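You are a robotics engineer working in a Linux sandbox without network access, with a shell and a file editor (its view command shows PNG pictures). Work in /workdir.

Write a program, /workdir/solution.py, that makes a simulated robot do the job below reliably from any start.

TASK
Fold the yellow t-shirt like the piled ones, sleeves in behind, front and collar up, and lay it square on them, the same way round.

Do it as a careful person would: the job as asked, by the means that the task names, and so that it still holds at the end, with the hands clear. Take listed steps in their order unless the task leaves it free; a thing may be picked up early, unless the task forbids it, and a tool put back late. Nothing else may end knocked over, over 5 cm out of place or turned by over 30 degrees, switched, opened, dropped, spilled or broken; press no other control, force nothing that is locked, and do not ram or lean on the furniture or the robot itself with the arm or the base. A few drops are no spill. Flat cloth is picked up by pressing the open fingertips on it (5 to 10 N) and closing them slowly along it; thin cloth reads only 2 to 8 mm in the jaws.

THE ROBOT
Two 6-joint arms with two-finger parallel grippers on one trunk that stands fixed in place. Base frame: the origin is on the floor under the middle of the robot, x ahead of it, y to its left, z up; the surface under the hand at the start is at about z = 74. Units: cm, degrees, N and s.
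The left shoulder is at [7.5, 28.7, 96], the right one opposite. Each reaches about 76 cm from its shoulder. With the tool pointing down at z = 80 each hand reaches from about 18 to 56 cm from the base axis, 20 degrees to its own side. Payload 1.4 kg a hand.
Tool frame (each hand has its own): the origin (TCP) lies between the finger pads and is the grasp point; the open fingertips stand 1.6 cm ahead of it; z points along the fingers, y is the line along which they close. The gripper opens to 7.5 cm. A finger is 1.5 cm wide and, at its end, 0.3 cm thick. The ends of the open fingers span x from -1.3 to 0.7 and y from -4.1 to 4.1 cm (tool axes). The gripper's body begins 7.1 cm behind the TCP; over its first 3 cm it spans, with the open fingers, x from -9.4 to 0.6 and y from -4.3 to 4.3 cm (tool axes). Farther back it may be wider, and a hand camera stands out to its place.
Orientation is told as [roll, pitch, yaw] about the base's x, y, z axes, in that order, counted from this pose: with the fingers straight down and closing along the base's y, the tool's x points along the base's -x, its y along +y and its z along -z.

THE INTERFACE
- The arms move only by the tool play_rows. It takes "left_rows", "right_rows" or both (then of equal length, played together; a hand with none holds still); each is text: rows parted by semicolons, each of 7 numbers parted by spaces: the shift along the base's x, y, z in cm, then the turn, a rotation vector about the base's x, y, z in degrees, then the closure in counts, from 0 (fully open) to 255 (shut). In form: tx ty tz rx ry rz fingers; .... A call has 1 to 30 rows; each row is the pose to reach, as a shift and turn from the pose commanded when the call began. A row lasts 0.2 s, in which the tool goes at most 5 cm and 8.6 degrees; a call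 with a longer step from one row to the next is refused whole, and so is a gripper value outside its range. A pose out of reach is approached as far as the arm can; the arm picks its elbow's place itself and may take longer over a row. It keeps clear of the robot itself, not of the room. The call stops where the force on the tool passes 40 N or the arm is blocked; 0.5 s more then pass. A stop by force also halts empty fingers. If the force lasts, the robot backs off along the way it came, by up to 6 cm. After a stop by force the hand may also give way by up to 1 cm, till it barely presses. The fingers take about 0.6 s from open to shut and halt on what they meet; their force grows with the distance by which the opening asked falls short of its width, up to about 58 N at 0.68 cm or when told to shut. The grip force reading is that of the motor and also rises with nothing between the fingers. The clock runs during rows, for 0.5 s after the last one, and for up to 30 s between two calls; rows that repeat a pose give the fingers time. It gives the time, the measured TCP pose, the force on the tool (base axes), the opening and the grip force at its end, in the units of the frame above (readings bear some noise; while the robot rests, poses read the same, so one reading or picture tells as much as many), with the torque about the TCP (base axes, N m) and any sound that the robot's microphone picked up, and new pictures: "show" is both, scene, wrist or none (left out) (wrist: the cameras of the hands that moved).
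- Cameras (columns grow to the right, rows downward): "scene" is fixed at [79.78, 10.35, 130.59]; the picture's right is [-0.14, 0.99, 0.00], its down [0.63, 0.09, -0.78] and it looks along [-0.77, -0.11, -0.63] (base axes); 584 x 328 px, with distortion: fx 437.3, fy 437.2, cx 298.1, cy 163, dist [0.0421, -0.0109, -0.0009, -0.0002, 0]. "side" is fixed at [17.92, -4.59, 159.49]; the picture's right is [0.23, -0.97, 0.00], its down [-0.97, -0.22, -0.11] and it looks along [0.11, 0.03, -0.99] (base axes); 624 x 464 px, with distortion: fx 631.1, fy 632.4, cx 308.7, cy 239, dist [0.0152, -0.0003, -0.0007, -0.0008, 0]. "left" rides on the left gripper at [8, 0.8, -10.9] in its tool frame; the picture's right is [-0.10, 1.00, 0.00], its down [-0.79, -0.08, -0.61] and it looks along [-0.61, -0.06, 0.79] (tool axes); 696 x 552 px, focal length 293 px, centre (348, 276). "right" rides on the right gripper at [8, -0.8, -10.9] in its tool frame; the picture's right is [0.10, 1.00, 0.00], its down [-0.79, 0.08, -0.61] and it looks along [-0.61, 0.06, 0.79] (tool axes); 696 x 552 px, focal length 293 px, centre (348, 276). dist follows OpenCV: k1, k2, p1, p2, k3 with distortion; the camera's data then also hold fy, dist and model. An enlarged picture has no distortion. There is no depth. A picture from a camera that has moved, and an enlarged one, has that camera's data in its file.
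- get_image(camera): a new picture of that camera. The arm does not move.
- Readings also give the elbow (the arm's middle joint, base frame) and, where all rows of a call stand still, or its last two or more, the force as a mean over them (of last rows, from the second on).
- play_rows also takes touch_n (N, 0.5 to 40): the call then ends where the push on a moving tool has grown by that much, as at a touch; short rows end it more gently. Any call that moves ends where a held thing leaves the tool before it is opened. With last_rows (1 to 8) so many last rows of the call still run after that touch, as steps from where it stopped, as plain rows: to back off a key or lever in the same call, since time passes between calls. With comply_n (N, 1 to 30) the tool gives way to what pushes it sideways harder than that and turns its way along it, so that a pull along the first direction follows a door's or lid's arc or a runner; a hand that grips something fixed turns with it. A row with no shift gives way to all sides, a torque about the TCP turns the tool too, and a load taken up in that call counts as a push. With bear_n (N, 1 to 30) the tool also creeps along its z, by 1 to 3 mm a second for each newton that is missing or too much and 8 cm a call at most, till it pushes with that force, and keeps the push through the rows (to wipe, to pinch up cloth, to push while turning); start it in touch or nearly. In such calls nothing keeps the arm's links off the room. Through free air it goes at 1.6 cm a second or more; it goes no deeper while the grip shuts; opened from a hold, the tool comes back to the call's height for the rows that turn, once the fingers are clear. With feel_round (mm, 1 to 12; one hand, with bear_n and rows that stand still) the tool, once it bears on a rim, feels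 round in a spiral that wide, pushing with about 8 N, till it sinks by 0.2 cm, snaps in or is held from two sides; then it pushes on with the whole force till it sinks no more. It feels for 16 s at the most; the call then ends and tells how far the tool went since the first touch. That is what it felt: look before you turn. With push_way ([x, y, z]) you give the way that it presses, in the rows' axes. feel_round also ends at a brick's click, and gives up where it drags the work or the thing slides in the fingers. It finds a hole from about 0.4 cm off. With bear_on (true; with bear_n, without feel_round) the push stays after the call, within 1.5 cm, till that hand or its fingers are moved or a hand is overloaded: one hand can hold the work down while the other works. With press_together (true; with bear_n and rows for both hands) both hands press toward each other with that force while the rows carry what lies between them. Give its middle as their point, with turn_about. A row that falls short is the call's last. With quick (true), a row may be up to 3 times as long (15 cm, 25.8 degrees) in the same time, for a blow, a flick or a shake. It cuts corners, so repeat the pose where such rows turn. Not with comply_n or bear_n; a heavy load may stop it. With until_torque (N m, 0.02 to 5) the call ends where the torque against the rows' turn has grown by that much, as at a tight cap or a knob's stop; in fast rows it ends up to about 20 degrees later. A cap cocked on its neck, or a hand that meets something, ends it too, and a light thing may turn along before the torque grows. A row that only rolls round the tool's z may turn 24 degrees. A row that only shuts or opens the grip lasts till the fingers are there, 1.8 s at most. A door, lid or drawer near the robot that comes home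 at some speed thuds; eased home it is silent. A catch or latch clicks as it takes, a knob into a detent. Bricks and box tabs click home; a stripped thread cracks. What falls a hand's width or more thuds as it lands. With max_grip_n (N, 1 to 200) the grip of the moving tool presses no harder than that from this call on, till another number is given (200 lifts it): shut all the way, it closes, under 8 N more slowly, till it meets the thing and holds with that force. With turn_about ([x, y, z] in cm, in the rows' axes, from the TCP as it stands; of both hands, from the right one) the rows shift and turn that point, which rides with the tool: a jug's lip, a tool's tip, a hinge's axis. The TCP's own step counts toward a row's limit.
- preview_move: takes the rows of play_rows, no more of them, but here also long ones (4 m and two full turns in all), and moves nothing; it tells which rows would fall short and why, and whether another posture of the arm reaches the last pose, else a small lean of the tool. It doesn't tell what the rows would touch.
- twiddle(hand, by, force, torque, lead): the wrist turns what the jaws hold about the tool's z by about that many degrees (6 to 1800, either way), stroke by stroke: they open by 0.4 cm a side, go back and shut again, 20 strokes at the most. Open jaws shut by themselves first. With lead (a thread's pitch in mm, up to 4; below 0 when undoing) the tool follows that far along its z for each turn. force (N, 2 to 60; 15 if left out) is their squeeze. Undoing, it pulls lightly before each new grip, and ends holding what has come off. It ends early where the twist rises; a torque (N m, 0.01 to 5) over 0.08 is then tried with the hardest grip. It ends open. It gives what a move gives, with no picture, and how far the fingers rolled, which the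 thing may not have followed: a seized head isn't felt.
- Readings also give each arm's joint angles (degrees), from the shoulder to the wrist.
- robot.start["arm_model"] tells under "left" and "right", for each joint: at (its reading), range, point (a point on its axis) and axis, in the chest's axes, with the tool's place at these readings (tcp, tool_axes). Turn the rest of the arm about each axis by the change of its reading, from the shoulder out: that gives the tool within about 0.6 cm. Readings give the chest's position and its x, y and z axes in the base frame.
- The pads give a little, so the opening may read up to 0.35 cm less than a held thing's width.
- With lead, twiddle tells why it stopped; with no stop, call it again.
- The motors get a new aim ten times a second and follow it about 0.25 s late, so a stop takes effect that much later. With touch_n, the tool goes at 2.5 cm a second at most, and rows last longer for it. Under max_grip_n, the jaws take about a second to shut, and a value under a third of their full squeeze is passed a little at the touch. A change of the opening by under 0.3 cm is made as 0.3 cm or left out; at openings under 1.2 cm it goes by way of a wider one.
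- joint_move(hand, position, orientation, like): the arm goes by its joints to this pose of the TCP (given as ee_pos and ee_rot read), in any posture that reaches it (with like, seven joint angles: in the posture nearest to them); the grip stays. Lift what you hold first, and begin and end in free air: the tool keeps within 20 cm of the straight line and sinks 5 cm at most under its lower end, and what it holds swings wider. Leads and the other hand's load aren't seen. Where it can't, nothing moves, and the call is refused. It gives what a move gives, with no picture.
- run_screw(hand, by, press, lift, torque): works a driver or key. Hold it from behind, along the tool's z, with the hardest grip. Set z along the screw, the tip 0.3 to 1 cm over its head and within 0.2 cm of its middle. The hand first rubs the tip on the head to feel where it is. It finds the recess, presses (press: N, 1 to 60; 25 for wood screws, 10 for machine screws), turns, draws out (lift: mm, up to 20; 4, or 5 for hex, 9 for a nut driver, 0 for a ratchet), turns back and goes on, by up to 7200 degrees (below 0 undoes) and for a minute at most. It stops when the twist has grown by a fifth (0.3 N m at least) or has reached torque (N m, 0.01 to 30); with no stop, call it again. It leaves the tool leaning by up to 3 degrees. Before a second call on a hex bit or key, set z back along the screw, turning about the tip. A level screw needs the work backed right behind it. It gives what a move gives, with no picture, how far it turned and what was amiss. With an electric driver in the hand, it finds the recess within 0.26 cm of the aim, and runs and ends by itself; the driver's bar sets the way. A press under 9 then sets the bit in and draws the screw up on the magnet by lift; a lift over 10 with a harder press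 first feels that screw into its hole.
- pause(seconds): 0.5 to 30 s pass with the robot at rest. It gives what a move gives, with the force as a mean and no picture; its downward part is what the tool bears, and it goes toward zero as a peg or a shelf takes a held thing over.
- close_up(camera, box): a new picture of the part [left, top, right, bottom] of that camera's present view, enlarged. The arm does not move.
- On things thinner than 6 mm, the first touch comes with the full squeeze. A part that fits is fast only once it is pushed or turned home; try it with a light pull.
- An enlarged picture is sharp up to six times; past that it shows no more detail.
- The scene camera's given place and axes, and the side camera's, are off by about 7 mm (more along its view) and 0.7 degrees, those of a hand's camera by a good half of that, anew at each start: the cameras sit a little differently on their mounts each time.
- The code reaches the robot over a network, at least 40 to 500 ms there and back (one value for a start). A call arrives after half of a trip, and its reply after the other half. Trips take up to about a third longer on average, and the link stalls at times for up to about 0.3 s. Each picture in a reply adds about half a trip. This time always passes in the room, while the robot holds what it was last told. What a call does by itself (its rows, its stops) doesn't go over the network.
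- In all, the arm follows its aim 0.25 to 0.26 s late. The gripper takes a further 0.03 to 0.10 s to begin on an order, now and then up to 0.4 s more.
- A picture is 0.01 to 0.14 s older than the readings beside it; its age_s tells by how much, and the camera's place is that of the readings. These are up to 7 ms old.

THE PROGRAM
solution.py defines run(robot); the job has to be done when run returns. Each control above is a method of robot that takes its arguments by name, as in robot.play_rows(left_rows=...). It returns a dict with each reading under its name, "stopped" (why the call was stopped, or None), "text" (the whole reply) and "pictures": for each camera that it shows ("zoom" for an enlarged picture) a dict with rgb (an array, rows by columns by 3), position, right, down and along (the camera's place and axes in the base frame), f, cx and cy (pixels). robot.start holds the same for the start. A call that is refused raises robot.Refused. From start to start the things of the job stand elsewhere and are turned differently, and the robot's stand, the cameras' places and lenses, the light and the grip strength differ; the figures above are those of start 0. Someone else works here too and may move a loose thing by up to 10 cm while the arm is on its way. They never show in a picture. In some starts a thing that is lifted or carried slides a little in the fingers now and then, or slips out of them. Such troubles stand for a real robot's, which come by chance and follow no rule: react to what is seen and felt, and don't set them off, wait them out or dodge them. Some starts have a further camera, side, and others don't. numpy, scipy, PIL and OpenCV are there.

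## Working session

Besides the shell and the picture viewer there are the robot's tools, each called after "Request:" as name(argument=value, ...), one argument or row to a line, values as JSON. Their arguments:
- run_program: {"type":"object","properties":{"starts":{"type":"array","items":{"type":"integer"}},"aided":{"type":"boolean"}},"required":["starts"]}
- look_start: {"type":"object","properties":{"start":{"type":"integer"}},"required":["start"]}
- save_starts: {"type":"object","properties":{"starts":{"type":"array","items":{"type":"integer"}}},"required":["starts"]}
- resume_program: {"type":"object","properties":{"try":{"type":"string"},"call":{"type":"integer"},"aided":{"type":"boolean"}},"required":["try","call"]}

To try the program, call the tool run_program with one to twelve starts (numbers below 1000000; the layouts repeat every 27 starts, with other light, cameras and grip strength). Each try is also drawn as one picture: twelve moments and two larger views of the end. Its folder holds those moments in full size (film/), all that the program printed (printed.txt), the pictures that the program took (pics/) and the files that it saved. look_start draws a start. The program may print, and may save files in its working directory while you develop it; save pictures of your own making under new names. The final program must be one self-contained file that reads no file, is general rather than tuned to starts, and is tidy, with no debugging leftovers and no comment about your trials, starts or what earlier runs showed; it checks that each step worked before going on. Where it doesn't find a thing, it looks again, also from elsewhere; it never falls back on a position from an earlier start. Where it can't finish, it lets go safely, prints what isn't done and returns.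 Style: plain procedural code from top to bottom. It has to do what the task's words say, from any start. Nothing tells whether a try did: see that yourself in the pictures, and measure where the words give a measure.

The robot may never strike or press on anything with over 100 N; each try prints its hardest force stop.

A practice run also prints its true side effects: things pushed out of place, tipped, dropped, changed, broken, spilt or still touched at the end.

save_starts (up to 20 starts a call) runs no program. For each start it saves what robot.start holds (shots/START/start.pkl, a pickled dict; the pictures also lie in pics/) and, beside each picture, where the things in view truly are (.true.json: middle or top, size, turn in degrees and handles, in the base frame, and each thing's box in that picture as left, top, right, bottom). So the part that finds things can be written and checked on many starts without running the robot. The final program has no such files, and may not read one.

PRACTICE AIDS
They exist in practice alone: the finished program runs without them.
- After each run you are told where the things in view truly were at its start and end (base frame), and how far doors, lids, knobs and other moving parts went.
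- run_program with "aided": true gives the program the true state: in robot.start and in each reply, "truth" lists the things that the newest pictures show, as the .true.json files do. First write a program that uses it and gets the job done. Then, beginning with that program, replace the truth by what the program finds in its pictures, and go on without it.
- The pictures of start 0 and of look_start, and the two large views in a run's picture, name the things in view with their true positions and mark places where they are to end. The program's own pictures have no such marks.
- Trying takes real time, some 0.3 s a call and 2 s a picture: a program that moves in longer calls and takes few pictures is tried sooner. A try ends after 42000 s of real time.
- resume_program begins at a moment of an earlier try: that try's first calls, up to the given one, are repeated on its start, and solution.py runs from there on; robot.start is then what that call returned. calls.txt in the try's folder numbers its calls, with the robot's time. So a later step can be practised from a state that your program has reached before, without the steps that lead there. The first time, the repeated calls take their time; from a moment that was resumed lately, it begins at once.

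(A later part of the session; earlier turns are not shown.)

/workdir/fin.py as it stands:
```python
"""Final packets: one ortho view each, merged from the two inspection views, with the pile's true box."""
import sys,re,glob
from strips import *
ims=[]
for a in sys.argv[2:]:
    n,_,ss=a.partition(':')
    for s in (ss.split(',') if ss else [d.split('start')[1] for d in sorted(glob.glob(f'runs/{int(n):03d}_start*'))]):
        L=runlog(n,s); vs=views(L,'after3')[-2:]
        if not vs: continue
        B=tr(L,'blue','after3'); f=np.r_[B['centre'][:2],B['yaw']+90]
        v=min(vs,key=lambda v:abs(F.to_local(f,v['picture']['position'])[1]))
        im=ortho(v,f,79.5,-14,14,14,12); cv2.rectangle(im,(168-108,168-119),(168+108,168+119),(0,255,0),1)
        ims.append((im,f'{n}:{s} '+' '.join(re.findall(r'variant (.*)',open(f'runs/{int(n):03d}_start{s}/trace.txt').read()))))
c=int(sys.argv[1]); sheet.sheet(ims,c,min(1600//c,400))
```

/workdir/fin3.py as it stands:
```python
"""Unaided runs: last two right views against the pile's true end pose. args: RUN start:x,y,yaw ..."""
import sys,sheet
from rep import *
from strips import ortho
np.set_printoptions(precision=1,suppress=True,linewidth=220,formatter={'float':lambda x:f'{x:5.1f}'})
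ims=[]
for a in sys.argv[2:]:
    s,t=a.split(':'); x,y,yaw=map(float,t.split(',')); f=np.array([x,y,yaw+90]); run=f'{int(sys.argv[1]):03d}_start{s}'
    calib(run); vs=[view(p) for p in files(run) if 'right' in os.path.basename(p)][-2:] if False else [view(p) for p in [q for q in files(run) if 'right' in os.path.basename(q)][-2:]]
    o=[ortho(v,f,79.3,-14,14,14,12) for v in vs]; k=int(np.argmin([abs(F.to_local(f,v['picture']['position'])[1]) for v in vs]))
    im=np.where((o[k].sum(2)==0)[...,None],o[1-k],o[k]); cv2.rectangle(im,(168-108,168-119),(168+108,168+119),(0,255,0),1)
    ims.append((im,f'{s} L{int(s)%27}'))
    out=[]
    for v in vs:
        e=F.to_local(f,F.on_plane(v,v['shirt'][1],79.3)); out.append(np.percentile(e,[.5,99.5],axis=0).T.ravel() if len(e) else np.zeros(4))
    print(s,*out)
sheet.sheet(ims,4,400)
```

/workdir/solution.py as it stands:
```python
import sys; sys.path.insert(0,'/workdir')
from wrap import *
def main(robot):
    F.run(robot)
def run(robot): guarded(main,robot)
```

```bash
cd /workdir && sed -n 660,830p final.py; python3 fin.py 4 39
```

```text
        angles = np.array([yaw, 0, 0])
        for _ in range(2):
            tip = to_base(pile, 0, 0, PILE_TOP) + tool_axes(*angles) @ [1.5, 0, -22]
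            tip[0] = max(tip[0], 32)
            tip, angles = postures({"right": (tip, angles)}, {"right": [0.05, 0.1, 0.1]})[0]["right"]
        travel({"right": (tip, tool_axes(*angles), OPEN)})
        views += look(["right"])
    return views


def fit_pile(views, headings=range(0, 360, 45)):
    return fit_outline(PILE, *points_of(views, "pile", PILE_RIM), headings)


def sight_pile(views):
    """The pile's frame, heading toward the collars, if the views show it, and how far its outline misses."""
    return fit_pile(views) if shows(views, "pile") else (None, np.inf)


def find_pile(pile):
    """The pile's frame from close views, once they fit well and confirm the way that it was thought to lie."""
    for lookout in LOOKOUTS:
        for _ in range(2):
            if pile is not None:
                heading = pile[2]
                pile, miss = sight_pile(pile_views(pile))
                if miss < PILE_MISS and abs(pile[2] - heading) < 35:
                    return pile
        travel(side_by_side(*lookout, 12, 99.5))
        pile, _ = sight_pile(look())
    raise Trouble("the pile wasn't found")


def find_top(pile):
    """The frame, near a given one, of whichever shirt lies uppermost on the pile."""
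    views = pile_views(pile)
    tops = [points_of(views, thing, z) for thing, z in (("shirt", PILE_TOP + 1), ("pile", PILE_RIM))
            if shows(views, thing)]
    must(tops, "it was lost from view")
    inner, edge = max(tops, key=lambda top: (outside_by(to_local(pile, top[0]), PILE) < 0).sum())
    return fit_outline(PILE, inner, edge, [pile[2]])[0]


# ---------------------------------------------------------------- handling cloth

def press(hands, gaps, force, **options):
    """Takes the fingers through some openings while they bear on the cloth."""
    paths = {hand: [shifted(aimed_pose(hand), 0, gap) for gap in gaps] for hand in hands}
    if not send(paths, bear_n=force, push_way=[0, 0, -1], **options):
        return False
    for hand in hands:
        position, read = state["aim"][hand]
        state["aim"][hand] = np.r_[position[:2], read_pose(state["reply"], hand)[0][2] - 0.5], read
    return True


def bear_down(plan, gap, force):
    """Sets the fingertips on the cloth at their planned places and presses them on it."""
    route = {hand: [shifted(pose, 0.4 * Z)] for hand, pose in posed(plan, gap).items()}
    must(any(move(route, speed) for speed in (2.5, 1.2, 0.6)), "a hand didn't get down to the cloth")
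    for _ in range(3):
        heights = {hand: reached_tip(hand)[2] for hand in plan}
        press(list(plan), [gap] * 4, force)
        if all(state["reply"][hand + "_force"][2] > 7 or heights[hand] - reached_tip(hand)[2] < 0.15 for hand in plan):
            break


def draw(tips, shift):
    """Presses the fingertips on a thing at these places and draws it along the table."""
    way = shift + DRAW_LAG * unit(shift)
    nearest = {hand: (tip + min(way[0], 0) * X, np.zeros(3)) for hand, tip in tips.items()}
    plan, _ = postures(nearest, {hand: [0.05, 0.3, 0.1] for hand in tips})
    plan = {hand: (tip, plan[hand][1]) for hand, tip in tips.items()}
    poses = posed(plan, 3)
    travel({hand: shifted(pose, 6 * Z) for hand, pose in poses.items()})
    bear_down(plan, 3, 7)
    send({hand: [shifted(aimed_pose(hand), share * way) for share in np.r_[1:10, 9] / 9] for hand in tips},
         bear_n=7, push_way=[0, 0, -1])
    move({hand: [(reached_tip(hand) + up * Z, *poses[hand][1:]) for up in (2, 10)] for hand in tips})


def pinch(grips, hands, gap, wanted):
    """Presses the open fingertips on the cloth and shuts them along it, anew farther in if they hold too little."""
    plan = grips["pinch"]
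    middle = (plan["left"][0] + plan["right"][0]) / 2
    for force, enough in ((7.5, wanted), (8.7, 0.5 * wanted), (10, 0.12)):
        bear_down({hand: plan[hand] for hand in hands}, gap, force)
        if not press(hands, [0], force, max_grip_n=40):
            press(hands, [0], force)
        weak = [hand for hand in hands if thickness(hand) < enough]
        if not weak:
            return
        move({hand: [shifted(aimed_pose(hand), 0.1 * Z, gap)] for hand in hands}, 0.1)
        move({hand: [shifted(posed(plan, gap)[hand], 2 * Z)] for hand in hands})
        plan.update({hand: (plan[hand][0] + 0.8 * unit(middle - plan[hand][0]), plan[hand][1]) for hand in weak})
    raise Trouble("it couldn't be pinched")


def hover(grips, gap):
    first, second = grips["order"]
    poses = posed(grips["pinch"], gap)
    must(travel({first: shifted(poses[first], 7 * Z), second: shifted(poses[second], [2, 20 * SIDE[second], 13])}),
         "the hands didn't get over the t-shirt")


def approach(frame, edges, plan, gap):
    """Brings the hands over the grips that a plan gives, anew if the shirt isn't where it was."""
    grips = plan(frame, edges)
    hover(grips, gap)
    if not still_there(frame, edges, grips["order"][0]):
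        (frame, edges, _), = locate(frame, edges)
        grips = plan(frame, edges)
        hover(grips, gap)
    return frame, edges, grips


def both_hold():
    return min(map(thickness, HANDS)) > 0.08


def follow(route, speed):
    """Moves the hands that hold the shirt through pairs of poses; tells whether they arrived and still hold it."""
    return move({hand: [poses[hand] for poses in route] for hand in HANDS}, speed) and both_hold()


def release(hands=HANDS):
    """Opens the fingers and draws them up off the cloth."""
    poses = {hand: aimed_pose(hand) for hand in hands}
    move({hand: [shifted(pose, 0.3 * Z, 2.5), shifted(pose, 1.5 * (Z - pose[1][:, 2]), 3.5)]
          for hand, pose in poses.items()}, 0.8)
    move({hand: [at_ease(hand, shifted(pose, [1, 4 * SIDE[hand], 11], 4))] for hand, pose in poses.items()})


def lay_back(grips):
    """Puts the shirt down where it was taken up."""
    move({hand: [shifted(pose, 1.5 * Z)] for hand, pose in posed(grips["pinch"], 0).items()}, 2)
    release()


# ---------------------------------------------------------------- the side folds

def grips_in_turn(tips, heading, side):
    """Postures for two pinches: by the hand of a side alone, then by the other, with the first one leant aside."""
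    first, second = order = HANDS[::side]
    wishes = {first: (tips[first], np.array([heading, -15 * side, 0])), second: (tips[second], heading * X)}
    pair, strain = postures(wishes, {first: [0.15, 0.03, 0.04], second: [0.15, FIRM, 0.04]})
    alone, more = postures({first: (tips[first], pair[first][1] * [1, 0, 1])}, {first: [0.15, FIRM, 0.1]})
    return {"order": order, "pinch": {**pair, **alone}, "aside": pair[first][1], "strain": np.hypot(strain, more)}


def side_grips(frame, side):
    """Grips at both ends of a side's fold line, by whichever hands reach them with more ease."""
    line = dict(zip(HANDS[::side], FOLD_LINE[side]))
    options = [{hand: to_base(frame, along, side * line[hand], CLOTH) for hand, along in zip(hands, SIDE_GRIPS)}
               for hands in (HANDS, HANDS[::-1])]
    return min((grips_in_turn(tips, frame[2], side) for tips in options), key=lambda grips: grips["strain"])


def stray(frame, side, hand, grip):
    """How far to the left of where the arm expects it the cloth round a grip lies, judged by the hand's camera."""
    view, = look([hand])
    edge = to_local(frame, on_plane(view, view["shirt"][1], CLOTH))
    edge = thinned(edge[(side * edge[:, 1] > -2) & (np.linalg.norm(edge - grip, axis=1) < 20)], 120)
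    if len(edge) < 120:
        return 0.0
    fit = least_squares(lambda shift: np.r_[outside_by(edge - shift, state["outline"]), 0.5 * shift], np.zeros(2),
                        loss="soft_l1", f_scale=0.2)
    return np.clip(STRAY_GROWTH * (fit.x[1] - side * OUTLINE_SWELL), -1.8, 1.8)


def pinch_side(grips, frame, side, hand):
```

View /workdir/v.png

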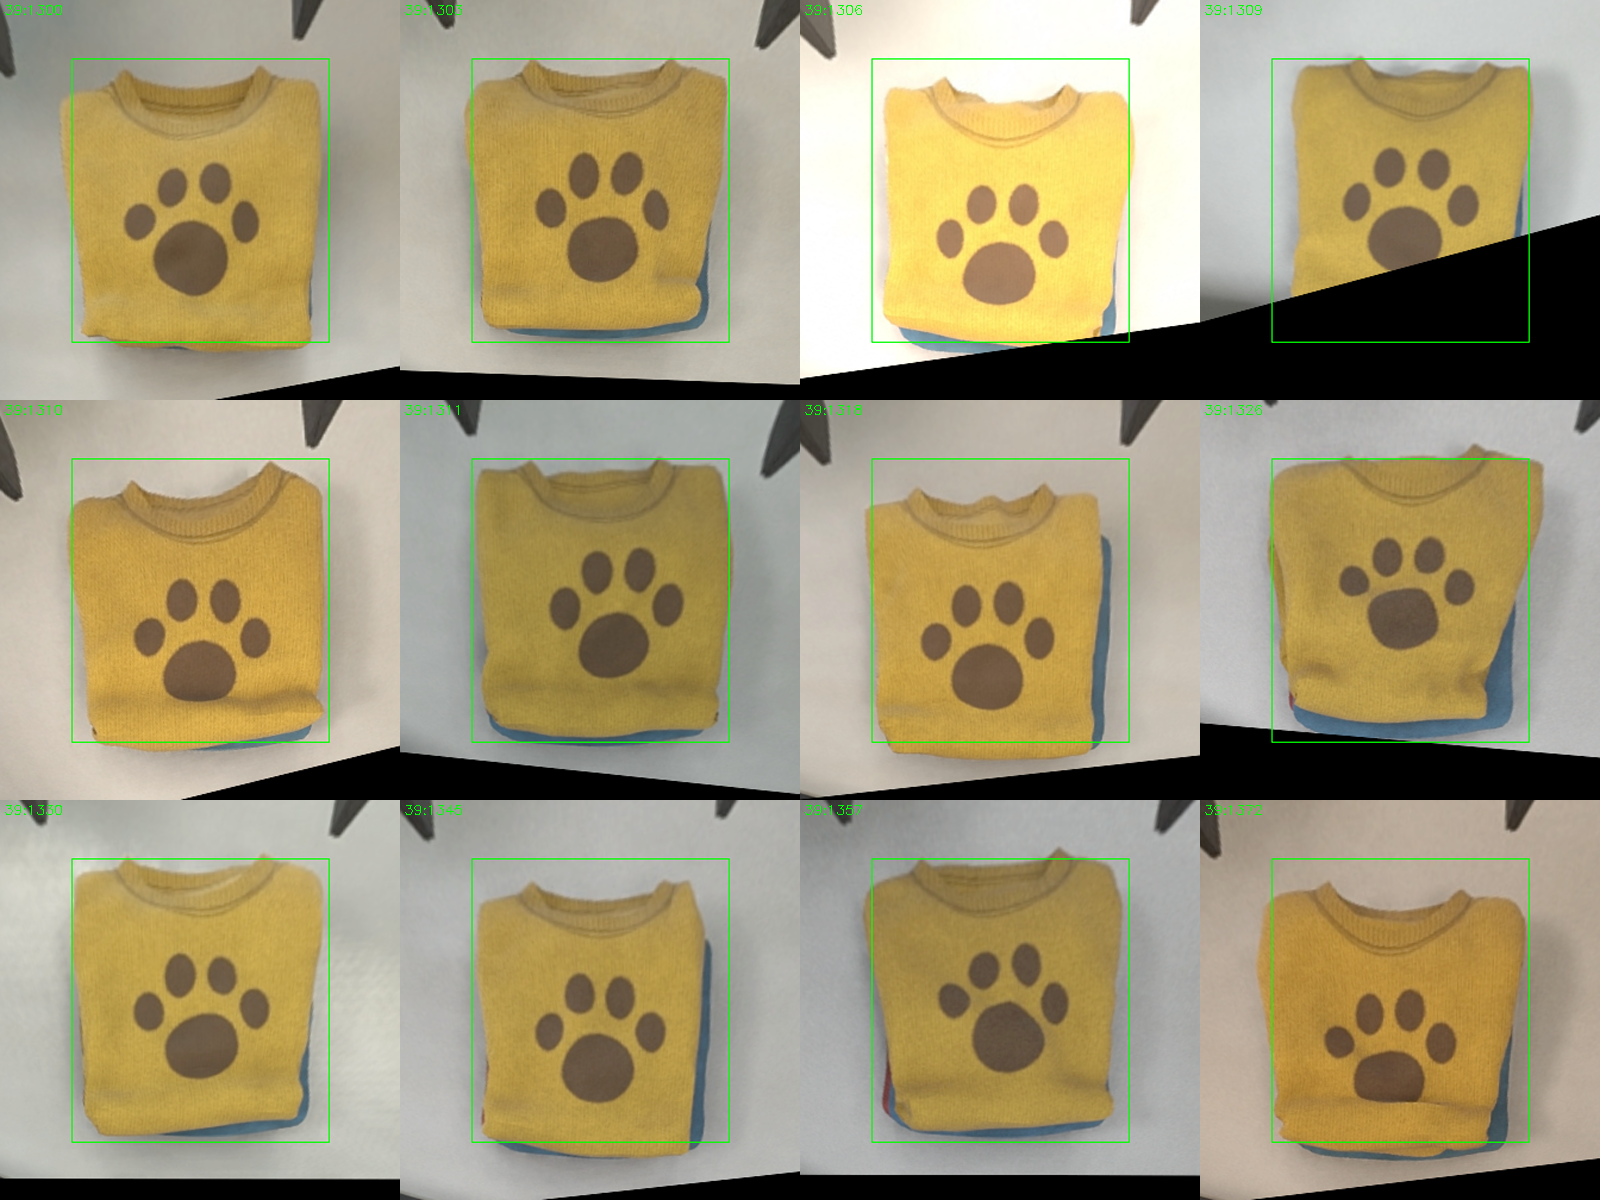

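```bash
cd /workdir && cp final.py final_v14.py && cp final.py solution.py && python3 -c "import solution; print('ok')" && python3 -c "
for l in (7,22,10,3,13,19,21,4,0,15,14,25): print(l, 2106+l)"
```

```text
ok
7 2113
22 2128
10 2116
3 2109
13 2119
19 2125
21 2127
4 2110
0 2106
15 2121
14 2120
25 2131
```

Request:
run_program(
  starts=[2106,2109,2110,2113,2116,2119,2120,2121,2125,2127,2128,2131],
)

```text
start 2106: the program ran to its end; ended at 195 s after 103 calls; force stops 0; side effects: none; picture: runs/040_start2106/film.png
truly, at the start (base frame, cm): yellow t-shirt middle [40.6, 5.2, 74.2], its own corners (two of the hem, then the upper outer ends) [[19.6, 19.6, 74.2], [20.6, -10.5, 74.2], [51.5, -17.4, 74.3], [49.9, 28.6, 74.3]], the middle of its top edge [58.6, 5.8, 74.2], 100% lying open; folded blue t-shirt middle [37.0, -39.2, 77.0], turned -66.0 degrees; folded red t-shirt middle [37.2, -38.2, 75.0], turned -68.0 degrees; washing basket middle [46.8, 44.8, 77.5], turned -90.0 degrees
truly, at the end (base frame, cm): yellow t-shirt middle [37.3, -39.1, 79.4], its own corners (two of the hem, then the upper outer ends) [[41.4, -35.5, 78.5], [44.3, -40.7, 78.5], [42.4, -37.3, 78.3], [43.7, -39.8, 79.8]], the middle of its top edge [46.6, -34.7, 76.7], 30% lying open; folded blue t-shirt middle [37.0, -39.2, 77.0], turned -66.0 degrees; folded red t-shirt middle [37.2, -38.2, 75.0], turned -68.0 degrees; washing basket middle [46.8, 44.8, 77.5], turned -90.0 degrees
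The folded t-shirt measures 19.6 by 18.8 cm; its edges are up to 1.2 cm off the pile's.

start 2109: the program ran to its end; ended at 233 s after 123 calls; force stops 0; side effects: none; picture: runs/040_start2109/film.png
truly, at the start (base frame, cm): yellow t-shirt middle [38.9, 0.1, 74.2], its own corners (two of the hem, then the upper outer ends) [[17.7, 14.1, 74.2], [19.2, -15.9, 74.2], [50.1, -22.3, 74.3], [47.8, 23.6, 74.3]], the middle of its top edge [56.9, 1.0, 74.2], 100% lying open; folded blue t-shirt middle [38.0, -43.0, 77.0], turned -62.0 degrees; folded red t-shirt middle [38.1, -42.2, 75.0], turned -65.0 degrees
truly, at the end (base frame, cm): yellow t-shirt middle [37.8, -42.1, 79.6], its own corners (two of the hem, then the upper outer ends) [[41.0, -36.8, 78.5], [45.7, -43.3, 78.4], [42.6, -39.1, 78.2], [45.3, -42.1, 79.7]], the middle of its top edge [46.8, -37.3, 76.6], 28% lying open; folded blue t-shirt middle [37.5, -42.7, 77.0], turned -65.0 degrees; folded red t-shirt middle [38.0, -42.1, 75.0], turned -68.0 degrees; washing basket middle [51.8, 39.8, 77.5], turned -90.0 degrees
The folded t-shirt measures 19.7 by 18.6 cm; its edges are up to 1.6 cm off the pile's.

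start 2110: the program ran to its end; ended at 231 s after 132 calls; force stops 0; side effects: none; picture: runs/040_start2110/film.png
truly, at the start (base frame, cm): yellow t-shirt middle [46.0, 11.1, 74.2], its own corners (two of the hem, then the upper outer ends) [[23.5, 23.0, 74.2], [27.9, -6.8, 74.2], [59.3, -10.2, 74.3], [52.6, 35.3, 74.3]], the middle of its top edge [63.8, 13.7, 74.2], 100% lying open; folded blue t-shirt middle [42.8, -34.1, 77.0], turned -79.0 degrees; folded red t-shirt middle [43.2, -33.1, 75.0], turned -82.0 degrees; washing basket middle [56.8, 49.8, 77.5], turned -90.0 degrees
truly, at the end (base frame, cm): yellow t-shirt middle [41.2, -35.1, 79.8], its own corners (two of the hem, then the upper outer ends) [[47.1, -33.3, 78.6], [49.4, -37.3, 78.6], [44.8, -35.4, 79.2], [48.1, -36.8, 79.8]], the middle of its top edge [50.8, -33.8, 78.2], 26% lying open; folded blue t-shirt middle [42.5, -34.7, 77.0], turned -84.0 degrees; folded red t-shirt middle [43.3, -33.6, 75.0], turned -85.0 degrees; washing basket middle [56.8, 49.8, 77.5], turned -90.0 degrees
The folded t-shirt measures 19.1 by 18.6 cm; its edges are up to 1.0 cm off the pile's.

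start 2113: the program ran to its end; ended at 240 s after 133 calls; force stops 0; side effects: none; picture: runs/040_start2113/film.png
truly, at the start (base frame, cm): yellow t-shirt middle [46.0, 0.3, 74.2], its own corners (two of the hem, then the upper outer ends) [[24.8, 14.4, 74.2], [26.2, -15.7, 74.2], [57.1, -22.2, 74.3], [55.0, 23.8, 74.3]], the middle of its top edge [64.0, 1.2, 74.2], 100% lying open; folded blue t-shirt middle [40.0, -42.8, 77.0], turned -81.0 degrees; folded red t-shirt middle [40.5, -41.8, 75.0], turned -83.0 degrees
truly, at the end (base frame, cm): yellow t-shirt middle [39.5, -42.8, 79.5], its own corners (two of the hem, then the upper outer ends) [[45.0, -39.7, 78.5], [48.7, -45.8, 78.6], [45.7, -39.6, 78.6], [45.2, -45.7, 80.2]], the middle of its top edge [49.4, -42.3, 78.2], 28% lying open; folded blue t-shirt middle [40.1, -42.8, 77.0], turned -83.0 degrees; folded red t-shirt middle [40.7, -42.3, 75.0], turned -85.0 degrees; washing basket middle [56.8, 39.8, 77.5], turned -90.0 degrees
The folded t-shirt measures 19.6 by 19.4 cm; its edges are up to 2.2 cm off the pile's.

start 2116: the program ran to its end; ended at 278 s after 136 calls; force stops 0; side effects: none; picture: runs/040_start2116/film.png
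truly, at the start (base frame, cm): yellow t-shirt middle [53.3, 0.3, 74.2], its own corners (two of the hem, then the upper outer ends) [[32.7, 15.2, 74.2], [32.9, -14.9, 74.2], [63.5, -22.6, 74.3], [63.2, 23.4, 74.3]], the middle of its top edge [71.3, 0.4, 74.2], 100% lying open; folded blue t-shirt middle [36.1, -40.7, 77.0], turned -90.0 degrees; folded red t-shirt middle [36.6, -40.2, 75.0], turned -93.0 degrees; washing basket middle [56.8, 44.8, 77.5], turned -90.0 degrees
truly, at the end (base frame, cm): yellow t-shirt middle [36.2, -40.9, 79.6], its own corners (two of the hem, then the upper outer ends) [[43.7, -41.6, 78.7], [42.6, -45.6, 78.5], [41.4, -43.0, 79.0], [40.4, -45.3, 80.5]], the middle of its top edge [46.2, -40.8, 79.6], 27% lying open; folded blue t-shirt middle [36.4, -40.9, 77.0], turned -92.0 degrees; folded red t-shirt middle [36.9, -40.7, 75.0], turned -95.0 degrees; washing basket middle [56.8, 44.8, 77.5], turned -90.0 degrees
The folded t-shirt measures 19.4 by 18.6 cm; its edges are up to 1.3 cm off the pile's.

start 2119: the program ran to its end; ended at 191 s after 107 calls; force stops 0; side effects: none; picture: runs/040_start2119/film.png
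truly, at the start (base frame, cm): yellow t-shirt middle [41.1, 5.0, 74.2], its own corners (two of the hem, then the upper outer ends) [[20.5, 20.0, 74.2], [20.7, -10.1, 74.2], [51.3, -17.9, 74.3], [51.0, 28.1, 74.3]], the middle of its top edge [59.1, 5.1, 74.2], 100% lying open; folded blue t-shirt middle [25.2, -32.8, 77.0], turned -84.0 degrees; folded red t-shirt middle [25.8, -32.0, 75.0], turned -87.0 degrees; washing basket middle [46.8, 49.8, 77.5], turned -90.0 degrees
truly, at the end (base frame, cm): yellow t-shirt middle [29.7, -32.7, 79.6], its own corners (two of the hem, then the upper outer ends) [[35.0, -30.9, 78.4], [36.7, -35.4, 78.5], [35.1, -29.7, 78.2], [36.3, -35.5, 79.7]], the middle of its top edge [39.4, -32.0, 76.7], 27% lying open; folded blue t-shirt middle [28.9, -32.8, 77.0], turned -84.0 degrees; folded red t-shirt middle [29.4, -32.0, 75.0], turned -87.0 degrees; washing basket middle [46.8, 49.8, 77.5], turned -90.0 degrees
The folded t-shirt measures 19.4 by 18.4 cm; its edges are up to 1.5 cm off the pile's.

start 2120: the program ran to its end; ended at 202 s after 117 calls; force stops 0; side effects: none; picture: runs/040_start2120/film.png
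truly, at the start (base frame, cm): yellow t-shirt middle [40.9, 3.6, 74.2], its own corners (two of the hem, then the upper outer ends) [[17.3, 13.1, 74.2], [24.8, -16.1, 74.2], [56.4, -16.2, 74.3], [44.9, 28.4, 74.3]], the middle of its top edge [58.3, 8.1, 74.2], 100% lying open; folded blue t-shirt middle [36.4, -40.0, 77.0], turned -117.0 degrees; folded red t-shirt middle [36.6, -39.8, 75.0], turned -120.0 degrees; washing basket middle [46.8, 44.8, 77.5], turned -90.0 degrees
truly, at the end (base frame, cm): yellow t-shirt middle [36.2, -39.7, 79.7], its own corners (two of the hem, then the upper outer ends) [[42.3, -39.8, 79.6], [43.1, -46.4, 78.9], [39.7, -40.5, 78.8], [39.6, -46.4, 80.4]], the middle of its top edge [44.5, -45.5, 78.2], 26% lying open; folded blue t-shirt middle [37.3, -40.2, 77.0], turned -117.0 degrees; folded red t-shirt middle [37.2, -40.4, 75.0], turned -120.0 degrees; washing basket middle [46.8, 44.8, 77.5], turned -90.0 degrees
The folded t-shirt measures 19.9 by 17.7 cm; its edges are up to 0.7 cm off the pile's.

start 2121: the program ran to its end; ended at 219 s after 116 calls; force stops 0; side effects: none; picture: runs/040_start2121/film.png
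truly, at the start (base frame, cm): yellow t-shirt middle [41.5, -5.9, 74.2], its own corners (two of the hem, then the upper outer ends) [[20.9, 9.1, 74.2], [21.0, -21.0, 74.2], [51.6, -28.9, 74.3], [51.5, 17.1, 74.3]], the middle of its top edge [59.5, -5.8, 74.2], 100% lying open; folded blue t-shirt middle [42.1, -49.3, 77.0], turned -68.0 degrees; folded red t-shirt middle [42.3, -48.3, 75.0], turned -71.0 degrees; washing basket middle [51.8, 34.8, 77.5], turned -90.0 degrees
truly, at the end (base frame, cm): yellow t-shirt middle [41.1, -49.2, 79.6], its own corners (two of the hem, then the upper outer ends) [[45.4, -43.7, 78.4], [47.1, -49.5, 78.5], [44.6, -47.8, 78.5], [47.2, -50.9, 80.2]], the middle of its top edge [51.3, -45.7, 77.6], 29% lying open; folded blue t-shirt middle [41.6, -49.3, 77.0], turned -73.0 degrees; folded red t-shirt middle [42.1, -49.0, 75.0], turned -76.0 degrees; washing basket middle [51.8, 34.8, 77.5], turned -90.0 degrees
The folded t-shirt measures 20.2 by 18.2 cm; its edges are up to 1.2 cm off the pile's.

start 2125: the program ran to its end; ended at 241 s after 113 calls; force stops 0; side effects: none; picture: runs/040_start2125/film.png
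truly, at the start (base frame, cm): yellow t-shirt middle [41.2, 10.0, 74.2], its own corners (two of the hem, then the upper outer ends) [[18.0, 20.5, 74.2], [24.2, -9.0, 74.2], [55.8, -10.4, 74.3], [46.3, 34.6, 74.3]], the middle of its top edge [58.8, 13.7, 74.2], 100% lying open; folded blue t-shirt middle [32.9, -33.1, 77.0], turned -52.0 degrees; folded red t-shirt middle [32.8, -32.9, 75.0], turned -55.0 degrees; washing basket middle [46.8, 49.8, 77.5], turned -90.0 degrees
truly, at the end (base frame, cm): yellow t-shirt middle [35.2, -33.1, 79.6], its own corners (two of the hem, then the upper outer ends) [[38.9, -28.3, 78.3], [45.4, -33.1, 78.6], [38.6, -32.2, 79.3], [42.4, -31.7, 79.9]], the middle of its top edge [43.7, -28.1, 77.7], 27% lying open; folded blue t-shirt middle [34.8, -33.3, 77.0], turned -52.0 degrees; folded red t-shirt middle [34.7, -33.1, 75.0], turned -55.0 degrees; washing basket middle [46.8, 49.8, 77.5], turned -90.0 degrees
The folded t-shirt measures 19.3 by 18.3 cm; its edges are up to 1.5 cm off the pile's.

start 2127: the program ran to its end; ended at 219 s after 118 calls; force stops 0; side effects: none; picture: runs/040_start2127/film.png
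truly, at the start (base frame, cm): yellow t-shirt middle [42.0, -1.2, 74.2], its own corners (two of the hem, then the upper outer ends) [[18.6, 9.0, 74.2], [25.3, -20.4, 74.2], [56.9, -21.4, 74.3], [46.7, 23.5, 74.3]], the middle of its top edge [59.5, 2.8, 74.2], 100% lying open; folded blue t-shirt middle [40.1, -42.6, 77.0], turned -119.0 degrees; folded red t-shirt middle [40.3, -42.3, 75.0], turned -121.0 degrees
truly, at the end (base frame, cm): yellow t-shirt middle [40.9, -42.4, 79.7], its own corners (two of the hem, then the upper outer ends) [[48.0, -46.2, 78.7], [44.7, -47.7, 78.8], [42.9, -46.4, 79.5], [44.0, -46.0, 79.6]], the middle of its top edge [48.1, -49.1, 78.5], 28% lying open; folded blue t-shirt middle [41.1, -42.4, 77.0], turned -128.0 degrees; folded red t-shirt middle [40.7, -42.3, 75.0], turned -130.0 degrees; washing basket middle [51.8, 39.8, 77.5], turned -90.0 degrees
The folded t-shirt measures 19.4 by 18.4 cm; its edges are up to 0.8 cm off the pile's.

start 2128: the program ran to its end; ended at 182 s after 105 calls; force stops 0; side effects: none; picture: runs/040_start2128/film.png
truly, at the start (base frame, cm): yellow t-shirt middle [48.1, 5.1, 74.2], its own corners (two of the hem, then the upper outer ends) [[25.7, 17.2, 74.2], [29.8, -12.7, 74.2], [61.2, -16.3, 74.3], [54.9, 29.2, 74.3]], the middle of its top edge [65.9, 7.5, 74.2], 100% lying open; folded blue t-shirt middle [36.9, -35.7, 77.0], turned -75.0 degrees; folded red t-shirt middle [37.3, -34.7, 75.0], turned -78.0 degrees
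truly, at the end (base frame, cm): yellow t-shirt middle [36.1, -34.9, 79.7], its own corners (two of the hem, then the upper outer ends) [[43.1, -31.9, 78.8], [43.9, -37.0, 79.3], [40.2, -32.3, 79.0], [42.3, -37.4, 80.8]], the middle of its top edge [45.6, -32.4, 78.2], 26% lying open; folded blue t-shirt middle [36.9, -35.7, 77.0], turned -75.0 degrees; folded red t-shirt middle [37.2, -34.7, 75.0], turned -78.0 degrees; washing basket middle [56.8, 44.8, 77.5], turned -90.0 degrees
The folded t-shirt measures 19.3 by 17.7 cm; its edges are up to 1.6 cm off the pile's.

start 2131: the program ran to its end; ended at 256 s after 115 calls; force stops 0; side effects: none; picture: runs/040_start2131/film.png
truly, at the start (base frame, cm): yellow t-shirt middle [42.8, 1.7, 74.2], its own corners (two of the hem, then the upper outer ends) [[22.8, 17.4, 74.2], [21.8, -12.7, 74.2], [52.1, -21.6, 74.3], [53.6, 24.4, 74.3]], the middle of its top edge [60.8, 1.1, 74.2], 100% lying open; folded blue t-shirt middle [44.1, -41.9, 77.0], turned -95.0 degrees; folded red t-shirt middle [44.6, -41.4, 75.0], turned -98.0 degrees
truly, at the end (base frame, cm): yellow t-shirt middle [43.4, -41.7, 79.6], its own corners (two of the hem, then the upper outer ends) [[48.9, -40.6, 78.4], [50.4, -45.1, 78.4], [49.4, -39.8, 78.5], [48.6, -44.9, 79.9]], the middle of its top edge [53.2, -44.2, 78.2], 29% lying open; folded blue t-shirt middle [44.1, -42.2, 77.0], turned -100.0 degrees; folded red t-shirt middle [44.6, -42.0, 75.0], turned -102.0 degrees; washing basket middle [51.8, 44.8, 77.5], turned -90.0 degrees
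The folded t-shirt measures 19.9 by 19.0 cm; its edges are up to 1.2 cm off the pile's.
```

```bash
cd /workdir && python3 fin3.py 40 2106:37.0,-39.2,-66 2109:37.5,-42.7,-65 2110:42.5,-34.7,-84 2113:40.1,-42.8,-83 2116:36.4,-40.9,-92 2119:28.9,-32.8,-84 2120:37.3,-40.2,-117 2121:41.6,-49.3,-73 2125:34.8,-33.3,-52 2127:41.1,-42.4,-128 2128:36.9,-35.7,-75 2131:44.1,-42.2,-100 && cp v.png v040.png
```

```text
2106 [ -9.4  10.3  -9.5   9.1] [ -9.3   9.9  -9.1   9.1]
2109 [ -8.4  11.4  -9.2   9.7] [ -7.9  10.9  -8.4   9.5]
2110 [-10.5   8.6  -9.5   8.7] [-10.3   8.2  -8.8   8.6]
2113 [ -9.1  10.3 -10.5   8.7] [ -9.0  10.1 -10.3   9.2]
2116 [-10.3   8.9  -9.8   8.4] [-10.3   8.9  -9.8   8.5]
2119 [ -9.1  10.2  -9.9   8.3] [ -6.0   9.9  -9.7   8.3]
2120 [-10.6   9.0  -8.9   7.9] [-10.6   9.3  -8.1   8.7]
2121 [-10.1  10.0  -9.2   9.1] [ -9.6   9.9  -8.7   9.0]
2125 [ -9.0  10.2  -9.7   8.5] [ -8.4   9.7  -9.6   8.3]
2127 [ -9.4   9.6  -9.9   8.3] [ -9.2  10.1  -9.9   8.6]
2128 [-10.4   9.0  -7.5  10.1] [-10.5   8.5  -7.2   9.9]
2131 [ -9.7  10.1  -9.2   9.5] [ -9.7  10.0  -9.4   9.7]
```

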